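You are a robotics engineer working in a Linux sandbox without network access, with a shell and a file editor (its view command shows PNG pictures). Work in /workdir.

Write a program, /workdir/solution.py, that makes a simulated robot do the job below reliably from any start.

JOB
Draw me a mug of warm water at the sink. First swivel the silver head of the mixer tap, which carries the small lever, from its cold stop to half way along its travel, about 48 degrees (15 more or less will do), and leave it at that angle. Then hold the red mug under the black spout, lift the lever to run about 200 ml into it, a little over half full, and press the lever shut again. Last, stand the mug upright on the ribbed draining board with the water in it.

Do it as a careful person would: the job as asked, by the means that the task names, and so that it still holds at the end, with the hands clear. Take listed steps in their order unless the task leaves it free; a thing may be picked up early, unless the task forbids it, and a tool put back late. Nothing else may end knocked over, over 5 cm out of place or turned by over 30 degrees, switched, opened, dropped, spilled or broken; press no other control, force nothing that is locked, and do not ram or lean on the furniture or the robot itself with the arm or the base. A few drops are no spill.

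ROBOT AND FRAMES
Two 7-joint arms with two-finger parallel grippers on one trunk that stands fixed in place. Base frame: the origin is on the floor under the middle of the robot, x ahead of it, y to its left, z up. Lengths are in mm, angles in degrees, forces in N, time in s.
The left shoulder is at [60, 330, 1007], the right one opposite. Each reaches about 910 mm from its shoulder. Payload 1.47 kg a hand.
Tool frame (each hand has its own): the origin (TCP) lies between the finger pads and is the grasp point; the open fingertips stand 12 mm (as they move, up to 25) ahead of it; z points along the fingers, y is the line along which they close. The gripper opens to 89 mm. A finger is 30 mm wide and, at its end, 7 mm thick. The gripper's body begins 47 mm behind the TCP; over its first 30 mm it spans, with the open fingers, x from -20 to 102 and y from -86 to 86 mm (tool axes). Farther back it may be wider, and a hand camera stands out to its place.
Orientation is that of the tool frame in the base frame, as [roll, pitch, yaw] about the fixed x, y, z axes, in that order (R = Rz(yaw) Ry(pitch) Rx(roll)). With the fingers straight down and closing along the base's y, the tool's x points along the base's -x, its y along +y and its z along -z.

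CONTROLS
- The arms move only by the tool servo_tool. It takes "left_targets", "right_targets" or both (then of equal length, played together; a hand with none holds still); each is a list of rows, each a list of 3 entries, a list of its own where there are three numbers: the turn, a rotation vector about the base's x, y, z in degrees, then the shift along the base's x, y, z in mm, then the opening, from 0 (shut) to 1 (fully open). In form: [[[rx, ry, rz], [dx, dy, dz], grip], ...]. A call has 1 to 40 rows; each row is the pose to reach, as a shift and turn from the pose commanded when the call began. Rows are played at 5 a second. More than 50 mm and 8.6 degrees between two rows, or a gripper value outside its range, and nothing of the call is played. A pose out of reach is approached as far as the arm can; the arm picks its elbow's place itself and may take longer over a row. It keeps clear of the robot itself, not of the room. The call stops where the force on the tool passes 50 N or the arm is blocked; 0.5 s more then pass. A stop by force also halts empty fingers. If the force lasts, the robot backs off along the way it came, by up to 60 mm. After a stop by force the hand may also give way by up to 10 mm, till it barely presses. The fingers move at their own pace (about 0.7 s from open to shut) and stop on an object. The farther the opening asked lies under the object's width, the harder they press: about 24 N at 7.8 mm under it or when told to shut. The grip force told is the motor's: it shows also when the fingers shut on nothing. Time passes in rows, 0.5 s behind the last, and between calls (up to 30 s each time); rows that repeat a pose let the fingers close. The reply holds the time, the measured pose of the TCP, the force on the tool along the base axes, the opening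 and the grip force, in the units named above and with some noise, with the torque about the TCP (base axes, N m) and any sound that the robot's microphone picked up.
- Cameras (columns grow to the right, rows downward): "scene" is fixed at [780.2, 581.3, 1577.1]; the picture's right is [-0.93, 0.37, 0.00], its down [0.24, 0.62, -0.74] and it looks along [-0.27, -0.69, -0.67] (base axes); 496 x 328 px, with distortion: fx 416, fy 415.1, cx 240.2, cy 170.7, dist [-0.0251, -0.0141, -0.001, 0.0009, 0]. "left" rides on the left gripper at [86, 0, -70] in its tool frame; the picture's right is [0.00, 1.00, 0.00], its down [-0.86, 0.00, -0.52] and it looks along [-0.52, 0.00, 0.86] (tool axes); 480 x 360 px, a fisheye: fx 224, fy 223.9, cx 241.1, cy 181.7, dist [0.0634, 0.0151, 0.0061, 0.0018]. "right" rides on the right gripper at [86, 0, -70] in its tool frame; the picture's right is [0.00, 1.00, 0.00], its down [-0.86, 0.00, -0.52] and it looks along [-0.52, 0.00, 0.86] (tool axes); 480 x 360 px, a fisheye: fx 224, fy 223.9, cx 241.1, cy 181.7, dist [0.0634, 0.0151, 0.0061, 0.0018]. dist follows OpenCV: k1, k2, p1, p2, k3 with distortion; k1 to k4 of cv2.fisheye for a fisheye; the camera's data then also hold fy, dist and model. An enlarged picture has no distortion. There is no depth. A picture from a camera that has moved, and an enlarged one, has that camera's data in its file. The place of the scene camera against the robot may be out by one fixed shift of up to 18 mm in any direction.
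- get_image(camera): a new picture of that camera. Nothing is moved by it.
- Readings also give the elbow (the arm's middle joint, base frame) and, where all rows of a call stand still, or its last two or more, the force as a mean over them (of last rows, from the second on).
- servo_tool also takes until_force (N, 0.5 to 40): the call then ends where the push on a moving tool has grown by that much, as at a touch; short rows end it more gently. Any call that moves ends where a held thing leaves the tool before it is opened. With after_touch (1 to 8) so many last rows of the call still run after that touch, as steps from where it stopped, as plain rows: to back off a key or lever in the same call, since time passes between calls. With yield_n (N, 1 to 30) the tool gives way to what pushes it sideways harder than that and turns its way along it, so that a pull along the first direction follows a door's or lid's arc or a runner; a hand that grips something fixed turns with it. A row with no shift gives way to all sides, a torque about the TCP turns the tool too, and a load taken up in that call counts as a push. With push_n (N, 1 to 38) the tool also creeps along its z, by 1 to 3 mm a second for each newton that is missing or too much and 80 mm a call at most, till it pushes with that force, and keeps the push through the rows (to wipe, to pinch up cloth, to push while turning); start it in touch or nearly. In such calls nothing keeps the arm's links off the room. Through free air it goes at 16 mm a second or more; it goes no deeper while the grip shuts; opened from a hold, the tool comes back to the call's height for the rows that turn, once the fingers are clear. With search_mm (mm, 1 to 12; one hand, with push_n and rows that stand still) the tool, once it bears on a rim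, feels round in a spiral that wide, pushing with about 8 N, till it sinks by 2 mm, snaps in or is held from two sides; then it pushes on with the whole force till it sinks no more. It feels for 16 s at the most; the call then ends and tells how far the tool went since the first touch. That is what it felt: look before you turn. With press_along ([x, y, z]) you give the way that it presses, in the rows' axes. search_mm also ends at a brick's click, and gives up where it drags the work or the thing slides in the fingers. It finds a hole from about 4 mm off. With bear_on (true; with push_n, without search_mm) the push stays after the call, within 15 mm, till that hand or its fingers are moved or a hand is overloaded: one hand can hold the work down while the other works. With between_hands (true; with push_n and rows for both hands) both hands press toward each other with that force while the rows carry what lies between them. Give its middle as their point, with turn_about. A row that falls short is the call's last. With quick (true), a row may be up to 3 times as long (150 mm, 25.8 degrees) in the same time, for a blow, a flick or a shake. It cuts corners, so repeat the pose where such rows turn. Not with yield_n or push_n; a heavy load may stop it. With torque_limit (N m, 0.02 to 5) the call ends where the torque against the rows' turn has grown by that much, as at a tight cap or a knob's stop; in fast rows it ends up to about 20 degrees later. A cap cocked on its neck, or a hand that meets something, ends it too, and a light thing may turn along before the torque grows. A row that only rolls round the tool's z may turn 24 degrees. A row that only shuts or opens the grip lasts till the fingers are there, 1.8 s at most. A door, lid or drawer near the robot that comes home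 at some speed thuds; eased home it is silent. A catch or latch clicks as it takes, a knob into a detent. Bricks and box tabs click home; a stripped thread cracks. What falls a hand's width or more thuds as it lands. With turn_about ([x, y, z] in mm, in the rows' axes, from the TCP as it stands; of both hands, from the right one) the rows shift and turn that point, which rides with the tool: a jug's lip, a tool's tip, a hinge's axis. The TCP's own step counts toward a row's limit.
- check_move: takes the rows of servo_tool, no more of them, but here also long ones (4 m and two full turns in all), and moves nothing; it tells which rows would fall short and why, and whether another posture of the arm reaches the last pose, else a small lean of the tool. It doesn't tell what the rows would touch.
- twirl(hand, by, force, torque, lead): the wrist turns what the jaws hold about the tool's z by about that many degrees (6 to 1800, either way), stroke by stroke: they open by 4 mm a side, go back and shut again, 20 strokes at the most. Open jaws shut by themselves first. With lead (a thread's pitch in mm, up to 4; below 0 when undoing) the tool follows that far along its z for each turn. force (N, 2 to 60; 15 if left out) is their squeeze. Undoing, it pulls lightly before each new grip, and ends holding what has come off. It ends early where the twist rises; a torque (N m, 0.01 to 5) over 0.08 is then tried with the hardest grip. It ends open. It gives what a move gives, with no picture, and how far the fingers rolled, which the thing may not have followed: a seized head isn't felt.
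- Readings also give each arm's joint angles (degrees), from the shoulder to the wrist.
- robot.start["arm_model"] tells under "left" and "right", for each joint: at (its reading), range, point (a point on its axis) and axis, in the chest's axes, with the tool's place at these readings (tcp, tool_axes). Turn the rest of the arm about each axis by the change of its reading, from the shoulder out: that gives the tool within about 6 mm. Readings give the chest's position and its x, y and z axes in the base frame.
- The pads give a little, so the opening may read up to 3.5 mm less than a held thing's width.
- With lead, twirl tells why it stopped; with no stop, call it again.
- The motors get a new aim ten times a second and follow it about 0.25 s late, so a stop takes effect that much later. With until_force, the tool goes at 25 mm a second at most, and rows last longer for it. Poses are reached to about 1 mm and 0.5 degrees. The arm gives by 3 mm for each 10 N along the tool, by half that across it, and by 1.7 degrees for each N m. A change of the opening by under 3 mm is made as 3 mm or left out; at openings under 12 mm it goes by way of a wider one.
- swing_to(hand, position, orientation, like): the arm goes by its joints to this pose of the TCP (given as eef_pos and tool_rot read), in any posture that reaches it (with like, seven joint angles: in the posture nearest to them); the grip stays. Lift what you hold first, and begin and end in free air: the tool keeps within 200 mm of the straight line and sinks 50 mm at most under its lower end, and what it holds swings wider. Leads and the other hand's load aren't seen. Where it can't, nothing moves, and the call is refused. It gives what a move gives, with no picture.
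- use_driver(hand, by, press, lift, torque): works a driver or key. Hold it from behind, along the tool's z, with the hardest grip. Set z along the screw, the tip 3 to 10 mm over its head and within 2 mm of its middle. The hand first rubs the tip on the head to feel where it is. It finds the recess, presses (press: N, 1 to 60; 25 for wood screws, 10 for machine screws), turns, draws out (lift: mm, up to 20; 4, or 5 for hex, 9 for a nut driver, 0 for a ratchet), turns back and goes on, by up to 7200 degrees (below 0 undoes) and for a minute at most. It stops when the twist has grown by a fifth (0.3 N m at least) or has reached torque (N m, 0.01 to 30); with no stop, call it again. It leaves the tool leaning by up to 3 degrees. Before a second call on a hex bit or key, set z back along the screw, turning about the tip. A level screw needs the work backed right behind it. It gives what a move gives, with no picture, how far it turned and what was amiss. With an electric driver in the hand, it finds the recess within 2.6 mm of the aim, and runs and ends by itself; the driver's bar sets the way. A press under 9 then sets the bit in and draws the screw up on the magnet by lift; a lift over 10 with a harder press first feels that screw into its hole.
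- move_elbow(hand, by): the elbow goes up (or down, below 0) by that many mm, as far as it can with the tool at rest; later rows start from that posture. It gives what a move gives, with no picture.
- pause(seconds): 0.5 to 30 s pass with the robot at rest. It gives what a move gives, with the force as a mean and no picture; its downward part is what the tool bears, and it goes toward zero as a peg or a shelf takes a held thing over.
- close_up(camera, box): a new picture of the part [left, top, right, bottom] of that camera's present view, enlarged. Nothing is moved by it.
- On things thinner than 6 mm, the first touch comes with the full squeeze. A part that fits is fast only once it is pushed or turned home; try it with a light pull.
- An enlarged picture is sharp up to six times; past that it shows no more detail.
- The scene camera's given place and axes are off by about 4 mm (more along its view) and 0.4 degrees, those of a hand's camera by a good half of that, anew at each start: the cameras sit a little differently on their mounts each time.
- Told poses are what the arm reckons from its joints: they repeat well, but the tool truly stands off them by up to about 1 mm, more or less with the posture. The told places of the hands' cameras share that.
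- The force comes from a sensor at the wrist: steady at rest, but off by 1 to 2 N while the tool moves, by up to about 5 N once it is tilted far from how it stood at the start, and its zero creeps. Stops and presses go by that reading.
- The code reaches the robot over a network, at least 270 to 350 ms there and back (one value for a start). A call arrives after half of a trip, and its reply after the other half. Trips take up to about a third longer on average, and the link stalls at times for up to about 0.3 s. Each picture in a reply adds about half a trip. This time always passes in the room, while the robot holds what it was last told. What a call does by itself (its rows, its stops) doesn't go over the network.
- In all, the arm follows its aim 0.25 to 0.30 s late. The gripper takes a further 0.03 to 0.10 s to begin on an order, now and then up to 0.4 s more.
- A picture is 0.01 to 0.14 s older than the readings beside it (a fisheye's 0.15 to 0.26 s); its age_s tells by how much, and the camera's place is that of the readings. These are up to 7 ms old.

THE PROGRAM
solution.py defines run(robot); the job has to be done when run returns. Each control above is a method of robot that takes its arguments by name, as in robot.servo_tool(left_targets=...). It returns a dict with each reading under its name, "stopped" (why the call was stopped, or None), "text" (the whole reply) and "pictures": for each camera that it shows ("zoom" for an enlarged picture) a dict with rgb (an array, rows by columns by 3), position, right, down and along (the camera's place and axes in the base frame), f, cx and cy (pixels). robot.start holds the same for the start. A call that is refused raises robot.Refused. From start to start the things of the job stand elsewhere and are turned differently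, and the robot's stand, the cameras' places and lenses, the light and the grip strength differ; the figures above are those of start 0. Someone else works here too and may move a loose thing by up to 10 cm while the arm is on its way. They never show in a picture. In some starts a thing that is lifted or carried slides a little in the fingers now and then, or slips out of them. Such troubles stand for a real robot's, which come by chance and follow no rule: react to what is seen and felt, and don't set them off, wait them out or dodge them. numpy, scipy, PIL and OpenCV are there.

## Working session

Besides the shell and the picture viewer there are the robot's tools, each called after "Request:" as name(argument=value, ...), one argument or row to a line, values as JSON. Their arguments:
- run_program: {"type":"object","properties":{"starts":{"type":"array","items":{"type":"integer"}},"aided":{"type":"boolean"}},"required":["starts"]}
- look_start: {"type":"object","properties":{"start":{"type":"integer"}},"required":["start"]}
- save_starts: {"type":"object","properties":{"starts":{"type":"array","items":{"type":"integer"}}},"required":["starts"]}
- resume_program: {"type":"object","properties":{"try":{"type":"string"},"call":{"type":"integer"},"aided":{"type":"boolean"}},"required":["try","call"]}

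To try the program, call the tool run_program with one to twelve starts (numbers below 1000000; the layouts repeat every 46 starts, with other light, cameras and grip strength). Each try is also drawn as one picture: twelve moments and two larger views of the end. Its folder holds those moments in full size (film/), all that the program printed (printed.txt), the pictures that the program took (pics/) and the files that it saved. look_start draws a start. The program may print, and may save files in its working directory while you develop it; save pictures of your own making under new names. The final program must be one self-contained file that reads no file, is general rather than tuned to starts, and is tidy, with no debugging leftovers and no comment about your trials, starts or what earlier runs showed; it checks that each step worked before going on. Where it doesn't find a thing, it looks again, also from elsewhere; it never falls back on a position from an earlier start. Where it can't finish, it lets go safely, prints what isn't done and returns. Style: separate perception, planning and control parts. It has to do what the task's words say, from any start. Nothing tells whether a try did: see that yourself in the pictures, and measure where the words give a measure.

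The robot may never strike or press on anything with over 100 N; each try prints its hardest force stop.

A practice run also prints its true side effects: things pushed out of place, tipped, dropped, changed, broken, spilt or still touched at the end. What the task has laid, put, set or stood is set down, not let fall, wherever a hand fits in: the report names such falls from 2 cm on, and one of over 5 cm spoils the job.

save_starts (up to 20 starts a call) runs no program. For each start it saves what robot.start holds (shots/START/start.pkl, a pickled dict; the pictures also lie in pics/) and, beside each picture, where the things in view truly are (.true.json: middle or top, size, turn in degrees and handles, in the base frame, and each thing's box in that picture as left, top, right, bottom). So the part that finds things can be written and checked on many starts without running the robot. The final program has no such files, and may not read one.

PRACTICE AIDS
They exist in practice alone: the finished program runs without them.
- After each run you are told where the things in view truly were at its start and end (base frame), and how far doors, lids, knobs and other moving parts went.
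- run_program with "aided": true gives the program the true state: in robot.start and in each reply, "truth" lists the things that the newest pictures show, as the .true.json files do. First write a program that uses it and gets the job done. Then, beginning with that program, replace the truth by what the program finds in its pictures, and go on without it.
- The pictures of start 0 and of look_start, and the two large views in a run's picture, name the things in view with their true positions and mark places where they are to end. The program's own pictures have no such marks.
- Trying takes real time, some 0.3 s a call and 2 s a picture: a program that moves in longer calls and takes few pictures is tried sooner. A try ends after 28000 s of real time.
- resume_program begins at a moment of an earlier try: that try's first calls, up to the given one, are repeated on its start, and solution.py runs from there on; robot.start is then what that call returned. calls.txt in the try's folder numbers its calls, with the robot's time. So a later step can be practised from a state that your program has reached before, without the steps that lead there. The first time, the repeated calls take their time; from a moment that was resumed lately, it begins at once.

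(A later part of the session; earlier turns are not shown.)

Request:
run_program(
  starts=[0,1,2,3,4,5,6,7,8,9,10,11],
  aided=true,
)

```text
start 0: the program ran to its end; ended at 91 s after 56 calls; force stops 0; side effects: tea towel is still touched; picture: runs/018_start0/film.png
truly, at the start (base frame, mm): tap heat knob middle [847.0, -61.0, 926.0], turned to -0.0 degrees (shut 0.0, open 95.0); mug middle [494.0, 131.0, 907.0], turned 57.0 degrees; draining board top [515.0, 135.0, 860.0], turned -90.0 degrees; tap spout middle [793.0, -114.0, 1106.0], turned to 0.0 degrees (shut -100.0, open 60.0)
truly, at the end (base frame, mm): tap heat knob middle [847.0, -61.0, 926.0], turned to -0.0 degrees (shut 0.0, open 95.0); mug middle [562.0, 33.0, 907.0], turned 34.0 degrees; draining board top [515.0, 135.0, 860.0], turned -90.0 degrees; hand soap pump middle [898.0, -373.0, 999.0], slid to -0.0 (shut 0.0, open 11.0); tap spout middle [793.0, -114.0, 1106.0], turned to 0.0 degrees (shut -100.0, open 60.0); hand soap bottle middle [899.0, -376.0, 921.0], turned -90.0 degrees; dish spray trigger middle [929.0, -200.0, 1027.0], turned to -0.0 degrees (shut 0.0, open 20.0); tap lever middle [849.0, -104.0, 961.0], turned to 0.0 degrees (shut 0.0, open 30.0); dish spray bottle middle [929.0, -231.0, 964.0], turned -90.0 degrees; small burner cap middle [555.0, 449.0, 864.0], turned -90.0 degrees; pan support middle [555.0, 449.0, 862.0], turned -90.0 degrees; pot lid middle [810.0, 449.0, 995.0], turned -90.0 degrees
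truly, parts that move: tap heat knob turns from 0 (shut) to 95 (open) degrees: -0 at the start, -0 to -0 on the way, -0 at the end; tap spout turns from -100 (shut) to 60 (open) degrees: 0 at the start, 0 to 0 on the way, 0 at the end; oven knob turns from 0 (shut) to 240 (open) degrees: 0 at the start, 0 to 0 on the way, 0 at the end; tap lever turns from 0 (shut) to 30 (open) degrees: 0 at the start, 0 to 0 on the way, 0 at the end; dish spray trigger turns from 0 (shut) to 20 (open) degrees: -0 at the start, -0 to -0 on the way, -0 at the end; hand soap pump slides from 0 (shut) to 11 (open) mm: -0 at the start, -0 to -0 on the way, -0 at the end
Trying again: the mug has left the fingers.
Traceback (most recent call last):
  File "solution.py", line 1112, in run
    try: _run(spy)
         ~~~~^^^^^
  File "solution.py", line 1074, in run
    job.do()
    ~~~~~~^^
  File "solution.py", line 744, in do
    self.serve_mug(mug)
    ~~~~~~~~~~~~~~^^^^^
  File "solution.py", line 1148, in _serve
    self.fill_mug()
    ~~~~~~~~~~~~~^^
  File "solution.py", line 1141, in _fill
    raise Done()
<run_path>.Done

start 1: the program ran to its end; ended at 75 s after 49 calls; force stops 0; side effects: mug was let fall 2 cm into its place; picture: runs/018_start1/film.png
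truly, at the start (base frame, mm): tap heat knob middle [747.0, -60.0, 926.0], turned to -0.0 degrees (shut 0.0, open 95.0); mug middle [426.0, 245.0, 907.0], turned 169.0 degrees; draining board top [415.0, 135.0, 860.0], turned -90.0 degrees; tap spout middle [693.0, -114.0, 1106.0], turned to 0.0 degrees (shut -100.0, open 60.0); sponge middle [583.0, 86.0, 880.0]; sponge cloth middle [581.0, 76.0, 865.0], its own corners [[525.0, 167.0, 862.0], [519.0, -12.0, 862.0], [527.0, -10.0, 866.0], [533.0, 168.0, 866.0]], 53% lying open; small burner cap middle [455.0, 449.0, 864.0], turned -90.0 degrees; pan support middle [455.0, 449.0, 862.0], turned -90.0 degrees; oven knob middle [287.0, 375.0, 790.0], turned to 0.0 degrees (shut 0.0, open 240.0); tap lever middle [749.0, -103.0, 961.0], turned to 0.0 degrees (shut 0.0, open 30.0)
truly, at the end (base frame, mm): tap heat knob middle [747.0, -60.0, 926.0], turned to -0.0 degrees (shut 0.0, open 95.0); mug middle [508.0, 54.0, 907.0], turned 58.0 degrees; draining board top [415.0, 135.0, 860.0], turned -90.0 degrees; hand soap pump middle [798.0, -373.0, 999.0], slid to -0.0 (shut 0.0, open 11.0); tap spout middle [693.0, -114.0, 1106.0], turned to 0.0 degrees (shut -100.0, open 60.0); hand soap bottle middle [799.0, -376.0, 921.0], turned -90.0 degrees; tap lever middle [749.0, -103.0, 961.0], turned to 0.0 degrees (shut 0.0, open 30.0); dish spray bottle middle [829.0, -231.0, 964.0], turned -90.0 degrees; pot lid middle [710.0, 449.0, 995.0], turned -90.0 degrees; small burner cap middle [455.0, 449.0, 864.0], turned -90.0 degrees; pan support middle [455.0, 449.0, 862.0], turned -90.0 degrees; glass cooker lid middle [854.0, 599.0, 1171.0], turned to 90.0 degrees (shut 0.0, open 91.0); belly pot middle [710.0,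 449.0, 927.0], turned -138.0 degrees
truly, parts that move: tap heat knob turns from 0 (shut) to 95 (open) degrees: -0 at the start, -0 to -0 on the way, -0 at the end; tap spout turns from -100 (shut) to 60 (open) degrees: 0 at the start, 0 to 0 on the way, 0 at the end; oven knob turns from 0 (shut) to 240 (open) degrees: 0 at the start, 0 to 0 on the way, 0 at the end; tap lever turns from 0 (shut) to 30 (open) degrees: 0 at the start, 0 to 0 on the way, 0 at the end; glass cooker lid turns from 0 (shut) to 91 (open) degrees: 90 at the start, 90 to 90 on the way, 90 at the end; back right ring knob turns from 0 (shut) to 160 (open) degrees: 0 at the start, 0 to 0 on the way, 0 at the end; hand soap pump slides from 0 (shut) to 11 (open) mm: -0 at the start, -0 to -0 on the way, -0 at the end; dish spray trigger turns from 0 (shut) to 20 (open) degrees: -0 at the start, -0 to -0 on the way, -0 at the end
Traceback (most recent call last):
  File "solution.py", line 1112, in run
    try: _run(spy)
         ~~~~^^^^^
  File "solution.py", line 1074, in run
    job.do()
    ~~~~~~^^
  File "solution.py", line 744, in do
    self.serve_mug(mug)
    ~~~~~~~~~~~~~~^^^^^
  File "solution.py", line 1148, in _serve
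    self.fill_mug()
    ~~~~~~~~~~~~~^^
  File "solution.py", line 1141, in _fill
    raise Done()
<run_path>.Done

start 2: the program ran to its end; ended at 117 s after 74 calls; force stops 0; side effects: none; picture: runs/018_start2/film.png
truly, at the start (base frame, mm): tap heat knob middle [747.0, -60.0, 926.0], turned to -0.0 degrees (shut 0.0, open 95.0); mug middle [397.0, 134.0, 907.0], turned 107.0 degrees; draining board top [415.0, 135.0, 860.0], turned -90.0 degrees; tap spout middle [693.0, -114.0, 1106.0], turned to 0.0 degrees (shut -100.0, open 60.0); sponge middle [583.0, 86.0, 880.0]; sponge cloth middle [581.0, 76.0, 865.0], its own corners [[525.0, 167.0, 862.0], [519.0, -12.0, 862.0], [527.0, -10.0, 866.0], [533.0, 168.0, 866.0]], 53% lying open
truly, at the end (base frame, mm): tap heat knob middle [747.0, -60.0, 926.0], turned to -0.0 degrees (shut 0.0, open 95.0); mug middle [524.0, 3.0, 914.0], turned 29.0 degrees; draining board top [415.0, 135.0, 860.0], turned -90.0 degrees; hand soap pump middle [798.0, -373.0, 999.0], slid to -0.0 (shut 0.0, open 11.0); tap spout middle [693.0, -114.0, 1106.0], turned to 0.0 degrees (shut -100.0, open 60.0); hand soap bottle middle [799.0, -376.0, 921.0], turned -90.0 degrees; dish spray trigger middle [829.0, -200.0, 1027.0], turned to -0.0 degrees (shut 0.0, open 20.0); tap lever middle [749.0, -103.0, 961.0], turned to 0.0 degrees (shut 0.0, open 30.0); dish spray bottle middle [829.0, -231.0, 964.0], turned -90.0 degrees; pot lid middle [710.0, 449.0, 995.0], turned -90.0 degrees; small burner cap middle [455.0, 449.0, 864.0], turned -90.0 degrees; glass cooker lid middle [854.0, 599.0, 1171.0], turned to 90.0 degrees (shut 0.0, open 91.0); pan support middle [455.0, 449.0, 862.0], turned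 -90.0 degrees; belly pot middle [710.0, 449.0, 927.0], turned -138.0 degrees
truly, parts that move: tap heat knob turns from 0 (shut) to 95 (open) degrees: -0 at the start, -0 to -0 on the way, -0 at the end; tap spout turns from -100 (shut) to 60 (open) degrees: 0 at the start, 0 to 0 on the way, 0 at the end; glass cooker lid turns from 0 (shut) to 91 (open) degrees: 90 at the start, 90 to 90 on the way, 90 at the end; oven knob turns from 0 (shut) to 240 (open) degrees: 0 at the start, 0 to 0 on the way, 0 at the end; tap lever turns from 0 (shut) to 30 (open) degrees: 0 at the start, 0 to 0 on the way, 0 at the end; dish spray trigger turns from 0 (shut) to 20 (open) degrees: -0 at the start, -0 to -0 on the way, -0 at the end; hand soap pump slides from 0 (shut) to 11 (open) mm: -0 at the start, -0 to -0 on the way, -0 at the end
Trying again: the mug has slid in the fingers.
Traceback (most recent call last):
  File "solution.py", line 1112, in run
    try: _run(spy)
         ~~~~^^^^^
  File "solution.py", line 1074, in run
    job.do()
    ~~~~~~^^
  File "solution.py", line 744, in do
    self.serve_mug(mug)
    ~~~~~~~~~~~~~~^^^^^
  File "solution.py", line 1148, in _serve
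    self.fill_mug()
    ~~~~~~~~~~~~~^^
  File "solution.py", line 1141, in _fill
    raise Done()
<run_path>.Done

start 3: the program ran to its end; ended at 74 s after 48 calls; force stops 0; side effects: mug tipped; mug was dropped, not set down; picture: runs/018_start3/film.png
truly, at the start (base frame, mm): tap heat knob middle [697.0, -11.0, 926.0], turned to -0.0 degrees (shut 0.0, open 95.0); mug middle [294.0, 171.0, 907.0], turned -6.0 degrees; draining board top [365.0, 185.0, 860.0], turned -90.0 degrees; sponge middle [533.0, 136.0, 880.0]; tap spout middle [643.0, -64.0, 1106.0], turned to 0.0 degrees (shut -100.0, open 60.0); sponge cloth middle [531.0, 126.0, 865.0], its own corners [[475.0, 217.0, 862.0], [469.0, 38.0, 862.0], [477.0, 39.0, 866.0], [483.0, 218.0, 866.0]], 53% lying open; small burner cap middle [405.0, 499.0, 864.0], turned -90.0 degrees; pan support middle [405.0, 499.0, 862.0], turned -90.0 degrees; tap lever middle [699.0, -53.0, 961.0], turned to 0.0 degrees (shut 0.0, open 30.0)
truly, at the end (base frame, mm): tap heat knob middle [697.0, -11.0, 926.0], turned to -0.0 degrees (shut 0.0, open 95.0); mug middle [545.0, -272.0, 754.0], turned 81.0 degrees; draining board top [365.0, 185.0, 860.0], turned -90.0 degrees; tap spout middle [643.0, -64.0, 1106.0], turned to 0.0 degrees (shut -100.0, open 60.0); sponge middle [533.0, 136.0, 880.0]; sponge cloth middle [531.0, 126.0, 865.0], its own corners [[475.0, 217.0, 862.0], [469.0, 38.0, 862.0], [477.0, 40.0, 866.0], [483.0, 218.0, 866.0]], 53% lying open; tap lever middle [699.0, -53.0, 961.0], turned to 0.0 degrees (shut 0.0, open 30.0); dish spray trigger middle [779.0, -150.0, 1027.0], turned to -0.0 degrees (shut 0.0, open 20.0); small burner cap middle [405.0, 499.0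, 864.0], turned -90.0 degrees; dish spray bottle middle [779.0, -181.0, 964.0], turned -90.0 degrees; pan support middle [405.0, 499.0, 862.0], turned -90.0 degrees; pot lid middle [660.0, 499.0, 995.0], turned -90.0 degrees; fork middle [796.0, 129.0, 957.0], turned -22.0 degrees
truly, parts that move: tap heat knob turns from 0 (shut) to 95 (open) degrees: -0 at the start, -0 to -0 on the way, -0 at the end; tap spout turns from -100 (shut) to 60 (open) degrees: 0 at the start, 0 to 0 on the way, 0 at the end; tap lever turns from 0 (shut) to 30 (open) degrees: 0 at the start, 0 to 0 on the way, 0 at the end; glass cooker lid turns from 0 (shut) to 91 (open) degrees: 90 at the start, 90 to 90 on the way, 90 at the end; oven knob turns from 0 (shut) to 240 (open) degrees: 0 at the start, 0 to 0 on the way, 0 at the end; dish spray trigger turns from 0 (shut) to 20 (open) degrees: -0 at the start, -0 to -0 on the way, -0 at the end; hand soap pump slides from 0 (shut) to 11 (open) mm: -0 at the start, -0 to -0 on the way, -0 at the end
Trying again: the right hand didn't get there (stopped in row 6 (right hand): the arm was blocked (forearm on something outside); the commanded pose is now the measured one).
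Stopped: no upright mug, or no free spot for it, was found. Not done: swivel the head to warm; run the water into the mug; stand the full mug on the draining board.

start 4: the program ran to its end; ended at 94 s after 57 calls; force stops 0; side effects: mug tipped; mug was dropped, not set down; mug was let fall 17 cm into its place; picture: runs/018_start4/film.png
truly, at the start (base frame, mm): tap heat knob middle [747.0, -61.0, 926.0], turned to -0.0 degrees (shut 0.0, open 95.0); mug middle [376.0, 13.0, 907.0], turned -70.0 degrees; draining board top [415.0, 135.0, 860.0], turned -90.0 degrees; tap spout middle [693.0, -114.0, 1106.0], turned to 0.0 degrees (shut -100.0, open 60.0); sponge middle [583.0, 86.0, 880.0]; sponge cloth middle [581.0, 76.0, 865.0], its own corners [[525.0, 167.0, 862.0], [519.0, -12.0, 862.0], [527.0, -11.0, 866.0], [533.0, 168.0, 866.0]], 53% lying open
truly, at the end (base frame, mm): tap heat knob middle [747.0, -61.0, 926.0], turned to -0.0 degrees (shut 0.0, open 95.0); mug middle [537.0, -277.0, 754.0], turned 18.0 degrees; draining board top [415.0, 135.0, 860.0], turned -90.0 degrees; tap spout middle [693.0, -114.0, 1106.0], turned to 0.0 degrees (shut -100.0, open 60.0); sponge middle [583.0, 87.0, 880.0]; sponge cloth middle [581.0, 76.0, 865.0], its own corners [[526.0, 168.0, 862.0], [519.0, -11.0, 862.0], [527.0, -10.0, 866.0], [534.0, 169.0, 866.0]], 53% lying open; tap lever middle [749.0, -104.0, 961.0], turned to 0.0 degrees (shut 0.0, open 30.0); dish spray trigger middle [829.0, -200.0, 1027.0], turned to -0.0 degrees (shut 0.0, open 20.0); small burner cap middle [455.0, 449.0, 864.0], turned -90.0 degrees; pan support middle [455.0, 449.0, 862.0], turned -90.0 degrees; dish spray bottle middle [829.0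, -231.0, 964.0], turned -90.0 degrees; pot lid middle [710.0, 449.0, 995.0], turned -90.0 degrees; hand soap pump middle [798.0, -373.0, 999.0], slid to -0.0 (shut 0.0, open 11.0); fork middle [846.0, 78.0, 957.0], turned -22.0 degrees
truly, parts that move: tap heat knob turns from 0 (shut) to 95 (open) degrees: -0 at the start, -0 to -0 on the way, -0 at the end; tap spout turns from -100 (shut) to 60 (open) degrees: 0 at the start, 0 to 0 on the way, 0 at the end; glass cooker lid turns from 0 (shut) to 91 (open) degrees: 90 at the start, 90 to 90 on the way, 90 at the end; tap lever turns from 0 (shut) to 30 (open) degrees: 0 at the start, 0 to 0 on the way, 0 at the end; oven knob turns from 0 (shut) to 240 (open) degrees: 0 at the start, 0 to 0 on the way, 0 at the end; dish spray trigger turns from 0 (shut) to 20 (open) degrees: -0 at the start, -0 to -0 on the way, -0 at the end; hand soap pump slides from 0 (shut) to 11 (open) mm: -0 at the start, -0 to -0 on the way, -0 at the end
Trying again: the mug has moved.
Trying again: the right hand didn't get there (stopped (right hand): the arm was blocked (forearm on something outside); the commanded pose is now the measured one).
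Stopped: no upright mug, or no free spot for it, was found. Not done: swivel the head to warm; run the water into the mug; stand the full mug on the draining board.

start 5: the program ran to its end; ended at 91 s after 57 calls; force stops 0; side effects: mug tipped; mug was dropped, not set down; mug was let fall 18 cm into its place; picture: runs/018_start5/film.png
truly, at the start (base frame, mm): tap heat knob middle [747.0, -11.0, 926.0], turned to -0.0 degrees (shut 0.0, open 95.0); mug middle [408.0, 265.0, 907.0], turned -34.0 degrees; draining board top [415.0, 185.0, 860.0], turned -90.0 degrees; tap spout middle [693.0, -64.0, 1106.0], turned to 0.0 degrees (shut -100.0, open 60.0); sponge middle [583.0, 136.0, 880.0]; sponge cloth middle [581.0, 126.0, 865.0], its own corners [[525.0, 217.0, 862.0], [519.0, 38.0, 862.0], [527.0, 39.0, 866.0], [533.0, 218.0, 866.0]], 53% lying open
truly, at the end (base frame, mm): tap heat knob middle [747.0, -11.0, 926.0], turned to -0.0 degrees (shut 0.0, open 95.0); mug middle [643.0, -142.0, 754.0], turned 43.0 degrees; draining board top [415.0, 185.0, 860.0], turned -90.0 degrees; tap spout middle [693.0, -64.0, 1106.0], turned to 0.0 degrees (shut -100.0, open 60.0); tap lever middle [749.0, -54.0, 961.0], turned to 0.0 degrees (shut 0.0, open 30.0); sponge middle [583.0, 136.0, 880.0]; sponge cloth middle [581.0, 126.0, 865.0], its own corners [[525.0, 217.0, 862.0], [519.0, 38.0, 862.0], [527.0, 39.0, 866.0], [533.0, 218.0, 866.0]], 53% lying open; dish spray trigger middle [829.0, -150.0, 1027.0], turned to -0.0 degrees (shut 0.0, open 20.0); hand soap pump middle [798.0, -323.0, 999.0], slid to -0.0 (shut 0.0, open 11.0); dish spray bottle middle [829.0, -181.0, 964.0], turned -90.0 degrees; small burner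 cap middle [455.0, 499.0, 864.0], turned -90.0 degrees; hand soap bottle middle [799.0, -326.0, 921.0], turned -90.0 degrees; pan support middle [455.0, 499.0, 862.0], turned -90.0 degrees; pot lid middle [710.0, 499.0, 995.0], turned -90.0 degrees; fork middle [846.0, 128.0, 957.0], turned -22.0 degrees
truly, parts that move: tap heat knob turns from 0 (shut) to 95 (open) degrees: -0 at the start, -0 to -0 on the way, -0 at the end; tap spout turns from -100 (shut) to 60 (open) degrees: 0 at the start, 0 to 0 on the way, 0 at the end; oven knob turns from 0 (shut) to 240 (open) degrees: 0 at the start, 0 to 0 on the way, 0 at the end; tap lever turns from 0 (shut) to 30 (open) degrees: 0 at the start, 0 to 0 on the way, 0 at the end; glass cooker lid turns from 0 (shut) to 91 (open) degrees: 90 at the start, 90 to 90 on the way, 90 at the end; dish spray trigger turns from 0 (shut) to 20 (open) degrees: -0 at the start, -0 to -0 on the way, -0 at the end; hand soap pump slides from 0 (shut) to 11 (open) mm: -0 at the start, -0 to -0 on the way, -0 at the end
Trying again: the mug has moved.
Trying again: the right hand didn't get there (stopped (right hand): the arm was blocked (forearm on something outside); the commanded pose is now the measured one).
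Stopped: no upright mug, or no free spot for it, was found. Not done: swivel the head to warm; run the water into the mug; stand the full mug on the draining board.

start 6: the program ran to its end; ended at 93 s after 56 calls; force stops 0; side effects: mug tipped; tea towel is still touched; mug was dropped, not set down; picture: runs/018_start6/film.png
truly, at the start (base frame, mm): tap heat knob middle [847.0, -61.0, 926.0], turned to -0.0 degrees (shut 0.0, open 95.0); mug middle [438.0, 189.0, 907.0], turned -100.0 degrees; draining board top [515.0, 135.0, 860.0], turned -90.0 degrees; tap spout middle [793.0, -114.0, 1106.0], turned to 0.0 degrees (shut -100.0, open 60.0)
truly, at the end (base frame, mm): tap heat knob middle [847.0, -61.0, 926.0], turned to -0.0 degrees (shut 0.0, open 95.0); mug middle [585.0, -311.0, 757.0], turned -171.0 degrees; draining board top [515.0, 135.0, 860.0], turned -90.0 degrees; hand soap pump middle [898.0, -373.0, 999.0], slid to -0.0 (shut 0.0, open 11.0); tap spout middle [793.0, -114.0, 1106.0], turned to 0.0 degrees (shut -100.0, open 60.0); hand soap bottle middle [899.0, -376.0, 921.0], turned -90.0 degrees; tap lever middle [849.0, -104.0, 961.0], turned to 0.0 degrees (shut 0.0, open 30.0); dish spray bottle middle [929.0, -231.0, 964.0], turned -90.0 degrees; small burner cap middle [555.0, 449.0, 864.0], turned -90.0 degrees; pan support middle [555.0, 449.0, 862.0], turned -90.0 degrees; pot lid middle [810.0, 449.0, 995.0], turned -90.0 degrees
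truly, parts that move: tap heat knob turns from 0 (shut) to 95 (open) degrees: -0 at the start, -0 to -0 on the way, -0 at the end; tap spout turns from -100 (shut) to 60 (open) degrees: 0 at the start, 0 to 0 on the way, 0 at the end; oven knob turns from 0 (shut) to 240 (open) degrees: 0 at the start, 0 to 0 on the way, 0 at the end; tap lever turns from 0 (shut) to 30 (open) degrees: 0 at the start, 0 to 0 on the way, 0 at the end; hand soap pump slides from 0 (shut) to 11 (open) mm: -0 at the start, -0 to -0 on the way, -0 at the end; dish spray trigger turns from 0 (shut) to 20 (open) degrees: -0 at the start, -0 to -0 on the way, -0 at the end
Trying again: the mug has moved.
Traceback (most recent call last):
  File "solution.py", line 1112, in run
    try: _run(spy)
         ~~~~^^^^^
  File "solution.py", line 1074, in run
    job.do()
    ~~~~~~^^
  File "solution.py", line 744, in do
    self.serve_mug(mug)
    ~~~~~~~~~~~~~~^^^^^
  File "solution.py", line 1148, in _serve
    self.fill_mug()
    ~~~~~~~~~~~~~^^
  File "solution.py", line 1141, in _fill
    raise Done()
<run_path>.Done

start 7: the program ran to its end; ended at 84 s after 49 calls; force stops 0; side effects: mug tipped; mug was dropped, not set down; mug was let fall 15 cm into its place; picture: runs/018_start7/film.png
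truly, at the start (base frame, mm): tap heat knob middle [747.0, -111.0, 926.0], turned to -0.0 degrees (shut 0.0, open 95.0); mug middle [384.0, 66.0, 907.0], turned -169.0 degrees; draining board top [415.0, 85.0, 860.0], turned -90.0 degrees; tap spout middle [693.0, -164.0, 1106.0], turned to 0.0 degrees (shut -100.0, open 60.0); sponge middle [583.0, 36.0, 880.0]; sponge cloth middle [581.0, 26.0, 865.0], its own corners [[525.0, 117.0, 862.0], [519.0, -62.0, 862.0], [527.0, -61.0, 866.0], [533.0, 118.0, 866.0]], 53% lying open
truly, at the end (base frame, mm): tap heat knob middle [747.0, -111.0, 926.0], turned to -0.0 degrees (shut 0.0, open 95.0); mug middle [518.0, -394.0, 758.0], turned -119.0 degrees; draining board top [415.0, 85.0, 860.0], turned -90.0 degrees; hand soap pump middle [798.0, -423.0, 999.0], slid to -0.0 (shut 0.0, open 11.0); tap spout middle [693.0, -164.0, 1106.0], turned to 0.0 degrees (shut -100.0, open 60.0); hand soap bottle middle [799.0, -426.0, 921.0], turned -90.0 degrees; dish spray trigger middle [829.0, -250.0, 1027.0], turned to -0.0 degrees (shut 0.0, open 20.0); tap lever middle [749.0, -154.0, 961.0], turned to 0.0 degrees (shut 0.0, open 30.0); dish spray bottle middle [829.0, -281.0, 964.0], turned -90.0 degrees; pot lid middle [710.0, 399.0, 995.0], turned -90.0 degrees; glass cooker lid middle [854.0, 549.0, 1171.0], turned to 90.0 degrees (shut 0.0, open 91.0); small burner cap middle [455.0, 399.0, 864.0], turned -90.0 degrees; pan support middle [455.0, 399.0, 862.0], turned -90.0 degrees; belly pot middle [710.0, 399.0, 927.0], turned -138.0 degrees; large burner cap middle [455.0, 709.0, 864.0], turned -90.0 degrees; pan support middle [455.0, 709.0, 862.0], turned -90.0 degrees
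truly, parts that move: tap heat knob turns from 0 (shut) to 95 (open) degrees: -0 at the start, -0 to -0 on the way, -0 at the end; tap spout turns from -100 (shut) to 60 (open) degrees: 0 at the start, 0 to 0 on the way, 0 at the end; glass cooker lid turns from 0 (shut) to 91 (open) degrees: 90 at the start, 90 to 90 on the way, 90 at the end; oven knob turns from 0 (shut) to 240 (open) degrees: 0 at the start, 0 to 0 on the way, 0 at the end; tap lever turns from 0 (shut) to 30 (open) degrees: 0 at the start, 0 to 0 on the way, 0 at the end; dish spray trigger turns from 0 (shut) to 20 (open) degrees: -0 at the start, -0 to -0 on the way, -0 at the end; hand soap pump slides from 0 (shut) to 11 (open) mm: -0 at the start, -0 to -0 on the way, -0 at the end
Traceback (most recent call last):
  File "solution.py", line 1112, in run
    try: _run(spy)
         ~~~~^^^^^
  File "solution.py", line 1074, in run
    job.do()
    ~~~~~~^^
  File "solution.py", line 744, in do
    self.serve_mug(mug)
    ~~~~~~~~~~~~~~^^^^^
  File "solution.py", line 1148, in _serve
    self.fill_mug()
    ~~~~~~~~~~~~~^^
  File "solution.py", line 1141, in _fill
    raise Done()
<run_path>.Done

start 8: the program ran to its end; ended at 78 s after 49 calls; force stops 0; side effects: mug tipped; mug was dropped, not set down; mug was let fall 13 cm into its place; picture: runs/018_start8/film.png
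truly, at the start (base frame, mm): tap heat knob middle [797.0, -11.0, 926.0], turned to -0.0 degrees (shut 0.0, open 95.0); mug middle [469.0, 244.0, 907.0], turned -138.0 degrees; draining board top [465.0, 185.0, 860.0], turned -90.0 degrees; tap spout middle [743.0, -64.0, 1106.0], turned to 0.0 degrees (shut -100.0, open 60.0)
truly, at the end (base frame, mm): tap heat knob middle [797.0, -11.0, 926.0], turned to -0.0 degrees (shut 0.0, open 95.0); mug middle [690.0, -195.0, 754.0], turned 22.0 degrees; draining board top [465.0, 185.0, 860.0], turned -90.0 degrees; hand soap pump middle [848.0, -323.0, 999.0], slid to -0.0 (shut 0.0, open 11.0); tap spout middle [743.0, -64.0, 1106.0], turned to 0.0 degrees (shut -100.0, open 60.0); hand soap bottle middle [849.0, -326.0, 921.0], turned -90.0 degrees; dish spray trigger middle [879.0, -150.0, 1027.0], turned to -0.0 degrees (shut 0.0, open 20.0); tap lever middle [799.0, -54.0, 961.0], turned to 0.0 degrees (shut 0.0, open 30.0); dish spray bottle middle [879.0, -181.0, 964.0], turned -90.0 degrees; small burner cap middle [505.0, 499.0, 864.0], turned -90.0 degrees; pot lid middle [760.0, 499.0, 995.0], turned -90.0 degrees; pan support middle [505.0, 499.0, 862.0], turned -90.0 degrees; belly pot middle [760.0, 499.0, 927.0], turned -138.0 degrees
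truly, parts that move: tap heat knob turns from 0 (shut) to 95 (open) degrees: -0 at the start, -0 to -0 on the way, -0 at the end; tap spout turns from -100 (shut) to 60 (open) degrees: 0 at the start, 0 to 0 on the way, 0 at the end; oven knob turns from 0 (shut) to 240 (open) degrees: 0 at the start, 0 to 0 on the way, 0 at the end; tap lever turns from 0 (shut) to 30 (open) degrees: 0 at the start, 0 to 0 on the way, 0 at the end; dish spray trigger turns from 0 (shut) to 20 (open) degrees: -0 at the start, -0 to -0 on the way, -0 at the end; hand soap pump slides from 0 (shut) to 11 (open) mm: -0 at the start, -0 to -0 on the way, -0 at the end
Traceback (most recent call last):
  File "solution.py", line 1112, in run
    try: _run(spy)
         ~~~~^^^^^
  File "solution.py", line 1074, in run
    job.do()
    ~~~~~~^^
  File "solution.py", line 744, in do
    self.serve_mug(mug)
    ~~~~~~~~~~~~~~^^^^^
  File "solution.py", line 1148, in _serve
    self.fill_mug()
    ~~~~~~~~~~~~~^^
  File "solution.py", line 1141, in _fill
    raise Done()
<run_path>.Done

start 9: the program ran to its end; ended at 91 s after 57 calls; force stops 0; side effects: mug tipped; mug was dropped, not set down; mug was let fall 15 cm into its place; picture: runs/018_start9/film.png
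truly, at the start (base frame, mm): tap heat knob middle [747.0, -111.0, 926.0], turned to -0.0 degrees (shut 0.0, open 95.0); mug middle [424.0, -45.0, 907.0], turned 37.0 degrees; draining board top [415.0, 85.0, 860.0], turned -90.0 degrees; tap spout middle [693.0, -164.0, 1106.0], turned to 0.0 degrees (shut -100.0, open 60.0); sponge middle [583.0, 36.0, 880.0]; sponge cloth middle [581.0, 26.0, 865.0], its own corners [[525.0, 117.0, 862.0], [519.0, -62.0, 862.0], [527.0, -61.0, 866.0], [533.0, 118.0, 866.0]], 53% lying open; tap lever middle [749.0, -154.0, 961.0], turned to 0.0 degrees (shut 0.0, open 30.0)
truly, at the end (base frame, mm): tap heat knob middle [747.0, -111.0, 926.0], turned to -0.0 degrees (shut 0.0, open 95.0); mug middle [657.0, -306.0, 754.0], turned 12.0 degrees; draining board top [415.0, 85.0, 860.0], turned -90.0 degrees; hand soap pump middle [798.0, -423.0, 999.0], slid to -0.0 (shut 0.0, open 11.0); tap spout middle [693.0, -164.0, 1106.0], turned to 0.0 degrees (shut -100.0, open 60.0); hand soap bottle middle [799.0, -426.0, 921.0], turned -90.0 degrees; dish spray trigger middle [829.0, -250.0, 1027.0], turned to -0.0 degrees (shut 0.0, open 20.0); tap lever middle [749.0, -154.0, 961.0], turned to 0.0 degrees (shut 0.0, open 30.0); dish spray bottle middle [829.0, -281.0, 964.0], turned -90.0 degrees; pot lid middle [710.0, 399.0, 995.0], turned -90.0 degrees; glass cooker lid middle [854.0, 549.0, 1171.0], turned to 90.0 degrees (shut 0.0, open 91.0); small burner cap middle [455.0, 399.0, 864.0], turned -90.0 degrees; pan support middle [455.0, 399.0, 862.0], turned -90.0 degrees; belly pot middle [710.0, 399.0, 927.0], turned -138.0 degrees; large burner cap middle [455.0, 709.0, 864.0], turned -90.0 degrees; pan support middle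 [455.0, 709.0, 862.0], turned -90.0 degrees
truly, parts that move: tap heat knob turns from 0 (shut) to 95 (open) degrees: -0 at the start, -0 to -0 on the way, -0 at the end; tap spout turns from -100 (shut) to 60 (open) degrees: 0 at the start, 0 to 0 on the way, 0 at the end; tap lever turns from 0 (shut) to 30 (open) degrees: 0 at the start, 0 to 0 on the way, 0 at the end; glass cooker lid turns from 0 (shut) to 91 (open) degrees: 90 at the start, 90 to 90 on the way, 90 at the end; oven knob turns from 0 (shut) to 240 (open) degrees: 0 at the start, 0 to 0 on the way, 0 at the end; dish spray trigger turns from 0 (shut) to 20 (open) degrees: -0 at the start, -0 to -0 on the way, -0 at the end; hand soap pump slides from 0 (shut) to 11 (open) mm: -0 at the start, -0 to -0 on the way, -0 at the end
Trying again: the mug has moved.
Traceback (most recent call last):
  File "solution.py", line 1112, in run
    try: _run(spy)
         ~~~~^^^^^
  File "solution.py", line 1074, in run
    job.do()
    ~~~~~~^^
  File "solution.py", line 744, in do
    self.serve_mug(mug)
    ~~~~~~~~~~~~~~^^^^^
  File "solution.py", line 1148, in _serve
    self.fill_mug()
    ~~~~~~~~~~~~~^^
  File "solution.py", line 1141, in _fill
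    raise Done()
<run_path>.Done

start 10: the program ran to its end; ended at 54 s after 33 calls; force stops 0; side effects: mug tipped; mug was dropped, not set down; mug was let fall 12 cm into its place; picture: runs/018_start10/film.png
truly, at the start (base frame, mm): tap heat knob middle [797.0, -11.0, 926.0], turned to -0.0 degrees (shut 0.0, open 95.0); mug middle [408.0, 144.0, 907.0], turned 74.0 degrees; draining board top [465.0, 185.0, 860.0], turned -90.0 degrees; sponge middle [633.0, 136.0, 880.0]; tap spout middle [743.0, -64.0, 1106.0], turned to 0.0 degrees (shut -100.0, open 60.0); sponge cloth middle [631.0, 126.0, 865.0], its own corners [[575.0, 217.0, 862.0], [569.0, 38.0, 862.0], [577.0, 39.0, 866.0], [583.0, 218.0, 866.0]], 53% lying open
truly, at the end (base frame, mm): tap heat knob middle [797.0, -11.0, 926.0], turned to -0.0 degrees (shut 0.0, open 95.0); mug middle [513.0, -103.0, 778.0], turned -174.0 degrees; draining board top [465.0, 185.0, 860.0], turned -90.0 degrees; hand soap pump middle [848.0, -323.0, 999.0], slid to -0.0 (shut 0.0, open 11.0); tap spout middle [743.0, -64.0, 1106.0], turned to 0.0 degrees (shut -100.0, open 60.0); hand soap bottle middle [849.0, -326.0, 921.0], turned -90.0 degrees; tap lever middle [799.0, -54.0, 961.0], turned to 0.0 degrees (shut 0.0, open 30.0); dish spray bottle middle [879.0, -181.0, 964.0], turned -90.0 degrees; small burner cap middle [505.0, 499.0, 864.0], turned -90.0 degrees; pot lid middle [760.0, 499.0, 995.0], turned -90.0 degrees; pan support middle [505.0, 499.0, 862.0], turned -90.0 degrees; belly pot middle [760.0, 499.0, 927.0], turned -138.0 degrees
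truly, parts that move: tap heat knob turns from 0 (shut) to 95 (open) degrees: -0 at the start, -0 to -0 on the way, -0 at the end; tap spout turns from -100 (shut) to 60 (open) degrees: 0 at the start, 0 to 0 on the way, 0 at the end; oven knob turns from 0 (shut) to 240 (open) degrees: 0 at the start, 0 to 0 on the way, 0 at the end; tap lever turns from 0 (shut) to 30 (open) degrees: 0 at the start, 0 to 0 on the way, 0 at the end; hand soap pump slides from 0 (shut) to 11 (open) mm: -0 at the start, -0 to -0 on the way, -0 at the end; dish spray trigger turns from 0 (shut) to 20 (open) degrees: -0 at the start, -0 to -0 on the way, -0 at the end
Traceback (most recent call last):
  File "solution.py", line 1112, in run
    try: _run(spy)
         ~~~~^^^^^
  File "solution.py", line 1074, in run
    job.do()
    ~~~~~~^^
  File "solution.py", line 744, in do
    self.serve_mug(mug)
    ~~~~~~~~~~~~~~^^^^^
  File "solution.py", line 1148, in _serve
    self.fill_mug()
    ~~~~~~~~~~~~~^^
  File "solution.py", line 1141, in _fill
    raise Done()
<run_path>.Done

start 11: the program ran to its end; ended at 91 s after 56 calls; force stops 0; side effects: mug tipped; mug was dropped, not set down; mug was let fall 15 cm into its place; picture: runs/018_start11/film.png
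truly, at the start (base frame, mm): tap heat knob middle [747.0, -61.0, 926.0], turned to -0.0 degrees (shut 0.0, open 95.0); mug middle [411.0, 165.0, 907.0], turned -125.0 degrees; draining board top [415.0, 135.0, 860.0], turned -90.0 degrees; tap spout middle [693.0, -114.0, 1106.0], turned to 0.0 degrees (shut -100.0, open 60.0); sponge middle [583.0, 86.0, 880.0]; sponge cloth middle [581.0, 76.0, 865.0], its own corners [[525.0, 167.0, 862.0], [519.0, -12.0, 862.0], [527.0, -11.0, 866.0], [533.0, 168.0, 866.0]], 53% lying open; tap lever middle [749.0, -104.0, 961.0], turned to 0.0 degrees (shut 0.0, open 30.0)
truly, at the end (base frame, mm): tap heat knob middle [747.0, -61.0, 926.0], turned to -0.0 degrees (shut 0.0, open 95.0); mug middle [658.0, -250.0, 754.0], turned 15.0 degrees; draining board top [415.0, 135.0, 860.0], turned -90.0 degrees; hand soap pump middle [798.0, -373.0, 999.0], slid to -0.0 (shut 0.0, open 11.0); tap spout middle [693.0, -114.0, 1106.0], turned to 0.0 degrees (shut -100.0, open 60.0); hand soap bottle middle [799.0, -376.0, 921.0], turned -90.0 degrees; dish spray trigger middle [829.0, -200.0, 1027.0], turned to -0.0 degrees (shut 0.0, open 20.0); tap lever middle [749.0, -104.0, 961.0], turned to 0.0 degrees (shut 0.0, open 30.0); dish spray bottle middle [829.0, -231.0, 964.0], turned -90.0 degrees; pot lid middle [710.0, 449.0, 995.0], turned -90.0 degrees; small burner cap middle [455.0, 449.0, 864.0], turned -90.0 degrees; pan support middle [455.0, 449.0, 862.0], turned -90.0 degrees; glass cooker lid middle [854.0, 599.0, 1171.0], turned to 90.0 degrees (shut 0.0, open 91.0); belly pot middle [710.0, 449.0, 927.0], turned -138.0 degrees
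truly, parts that move: tap heat knob turns from 0 (shut) to 95 (open) degrees: -0 at the start, -0 to -0 on the way, -0 at the end; tap spout turns from -100 (shut) to 60 (open) degrees: 0 at the start, 0 to 0 on the way, 0 at the end; tap lever turns from 0 (shut) to 30 (open) degrees: 0 at the start, 0 to 0 on the way, 0 at the end; glass cooker lid turns from 0 (shut) to 91 (open) degrees: 90 at the start, 90 to 90 on the way, 90 at the end; oven knob turns from 0 (shut) to 240 (open) degrees: 0 at the start, 0 to 0 on the way, 0 at the end; dish spray trigger turns from 0 (shut) to 20 (open) degrees: -0 at the start, -0 to -0 on the way, -0 at the end; hand soap pump slides from 0 (shut) to 11 (open) mm: -0 at the start, -0 to -0 on the way, -0 at the end
Trying again: the mug has moved.
Traceback (most recent call last):
  File "solution.py", line 1112, in run
    try: _run(spy)
         ~~~~^^^^^
  File "solution.py", line 1074, in run
    job.do()
    ~~~~~~^^
  File "solution.py", line 744, in do
    self.serve_mug(mug)
    ~~~~~~~~~~~~~~^^^^^
  File "solution.py", line 1148, in _serve
    self.fill_mug()
    ~~~~~~~~~~~~~^^
  File "solution.py", line 1141, in _fill
    raise Done()
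<run_path>.Done
```

```bash
cd /workdir; ls; ls dev dev/src; wc -l dev/src/*; cat dev/build.sh; cat dev/src/a_head.py dev/src/b_things.py
```

```text
dev
pics
runs
shots
solution.py
start0
view
dev:
aided1.py
build.sh
calib1.py
calib2.py
common.py
lib.py
mock.py
mont.py
plansim.py
plansim2.py
plansim3.py
sim.py
sol_build.py
src
src_015
t_flow.py
t_held.py
t_level.py
t_level2.py
t_level3.py
t_level4.py
t_mug.py
t_tap.py
t_w.py
tail_dev.py
tail_drop.py
tp.py
views.py

dev/src:
a_head.py
b_things.py
c_percept.py
d_plan.py
e_control.py
f_job.py
   93 dev/src/a_head.py
   92 dev/src/b_things.py
  268 dev/src/c_percept.py
  130 dev/src/d_plan.py
  121 dev/src/e_control.py
  372 dev/src/f_job.py
 1076 total
#!/bin/bash
cd /workdir/dev; cat src/*.py > ../solution.py; [ "$1" = dev ] && cat tail_dev.py >> ../solution.py; python -m py_compile ../solution.py && wc -l ../solution.py; rm -rf ../__pycache__
"""Draws a mug of warm water at the sink.

The left hand swivels the head of the tap and works its lever. The right hand holds the mug
under the spout: its wrist feels how fast the water runs, and its camera reads the water line.
Lengths are in mm, angles in degrees, forces in N, all in the robot's base frame.
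"""
import time
from contextlib import suppress
from dataclasses import dataclass, replace

import cv2
import numpy as np
from scipy.ndimage import map_coordinates
from scipy.optimize import least_squares
from scipy.spatial.transform import Rotation
from scipy.stats import theilslopes


# ======================================================================================
# Geometry
# ======================================================================================

UP = np.array([0.0, 0.0, 1.0])


def wrap(angle):
    return (angle + 180.0) % 360.0 - 180.0


def unit(vectors):
    return vectors / np.linalg.norm(vectors, axis=-1, keepdims=True)


def heading(azimuth):
    """Level unit vector(s) at this azimuth."""
    angle = np.radians(azimuth)
    return np.stack([np.cos(angle), np.sin(angle), np.zeros_like(angle)], axis=-1)


def azimuth_of(vector):
    return float(np.degrees(np.arctan2(vector[1], vector[0])))


def turn(axis, angle):
    return Rotation.from_rotvec(np.asarray(axis, float) * angle, degrees=True).as_matrix()


def turn_between(first, second):
    """The rotation vector, in degrees, that takes one orientation to the other."""
    return Rotation.from_matrix(second @ first.T).as_rotvec(degrees=True)


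def tool_axes(azimuth, dip):
    """Fingers pointing to this azimuth and this far below level, hand camera uppermost."""
    along = heading(azimuth) * np.cos(np.radians(dip)) - UP * np.sin(np.radians(dip))
    closing = heading(azimuth - 90.0)
    return np.column_stack([np.cross(closing, along), closing, along])


def level_distance(first, second):
    return float(np.linalg.norm((first - second)[:2]))


def at_height(point, height):
    return np.array([point[0], point[1], height])


def grid(*axes):
    return np.stack(np.meshgrid(*axes, indexing="ij"), axis=-1)


@dataclass(frozen=True)
class Pose:
    position: np.ndarray
    axes: np.ndarray

    def shifted(self, shift):
        return Pose(self.position + shift, self.axes)

    def raised_to(self, height):
        return Pose(at_height(self.position, height), self.axes)

    def backed(self, distance):
        """This pose, drawn back along the fingers."""
        return self.shifted(-distance * self.axes[:, 2])

    def turned(self, axis, angle, about):
        rotation = turn(axis, angle)
        return Pose(about + rotation @ (self.position - about), rotation @ self.axes)

    def toward(self, other, share):
        rotation = turn(turn_between(self.axes, other.axes), share)
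        return Pose(self.position + share * (other.position - self.position), rotation @ self.axes)


# ======================================================================================
# The things of the job: their shapes are known, their places are measured
# ======================================================================================

@dataclass(frozen=True)
class Tap:
    """The mixer tap, and with it the sink unit that it is built into."""
    column: np.ndarray      # the point of the upright column's axis that is level with the head
    yaw: float              # azimuth from the front of the sink to its back
    spout_azimuth: float    # azimuth from the column to the nozzle

    SPOUT_AT_REST = -152.8  # from the yaw
    TUBE_RADIUS = 9.7
    ARCH_RADIUS = 108.3
    ARCH_CENTRE = 159.7     # heights are counted from the head's axis
    TUBE_FOOT = 67.8
    TUBE_END = 134.3
    OUTLET = 52.0
    WORKTOP = -66.0
    HEAD_WIDTH = 42.0
    LEVER_RADIUS = 4.0
    LEVER_LENGTH = 82.0
    LEVER_UPRIGHT_AT = 50.0  # the head's angle from its cold stop at which the lever is upright

    def at(self, back, left, up):
        """Base-frame point(s) from offsets to the root of the head, along the sink's axes."""
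        offset = np.stack(np.broadcast_arrays(back - 37.0, left + 2.5, up), axis=-1)
        return self.column + offset @ turn(UP, self.yaw).T

    @property
    def head_axis(self):
        """Turning about this axis takes the head from cold to hot."""
        return -heading(self.yaw)

    @property
    def head(self):
        return self.at(-13.0, 0.0, 0.0)

    @property
    def lever_pivot(self):
        return self.at(-9.0, 0.0, 0.0)

    @property
    def outlet(self):
        return self.column + 2 * self.ARCH_RADIUS * heading(self.spout_azimuth) + self.OUTLET * UP

    @property
    def worktop(self):
        return self.column[2] + self.WORKTOP

    @property
    def rim_level(self):
        """The height of the rim of a mug that stands on the board."""
        return self.worktop + Mug.HEIGHT

    def lever_direction(self, head_angle, lift=0.0):
        shut = turn(self.head_axis, head_angle - self.LEVER_UPRIGHT_AT) @ UP
        return shut * np.cos(np.radians(lift)) + self.head_axis * np.sin(np.radians(lift))

    def tube(self):
        """Points along the middle of the black tube, from its foot to the nozzle."""
        bend = np.linspace(0.0, np.pi, 34)
        rise = np.linspace(self.TUBE_FOOT + 8, self.ARCH_CENTRE - 8, 12)
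        drop = np.linspace(self.ARCH_CENTRE - 8, self.TUBE_END + 8, 2)
        out = self.ARCH_RADIUS * np.r_[0 * rise, 1 - np.cos(bend), 0 * drop + 2]
        height = np.r_[rise, self.ARCH_CENTRE + self.ARCH_RADIUS * np.sin(bend), drop]
        return self.column + np.outer(out, heading(self.spout_azimuth)) + np.outer(height, UP)


@dataclass(frozen=True)
class Mug:
    rim: np.ndarray         # the middle of the opening
    axis: np.ndarray        # from the foot to the rim
    handle: float = 0.0     # azimuth of the handle

    RADIUS = 39.0
    HEIGHT = 95.0
    LINING_RADIUS = 38.1    # where the white lining meets the red glaze on the rim
    INNER_RADIUS = 35.0
    INNER_DEPTH = 87.5

    @property
    def lean(self):
        return float(np.degrees(np.arccos(np.clip(self.axis[2], -1.0, 1.0))))

    def spokes(self, count):
        """Unit vectors from the axis outward, all round."""
        first = unit(np.cross(self.axis, UP if self.lean > 45.0 else heading(90.0)))
        angle = np.linspace(0.0, 2 * np.pi, count, endpoint=False)
        return np.outer(np.cos(angle), first) + np.outer(np.sin(angle), np.cross(self.axis, first))
```

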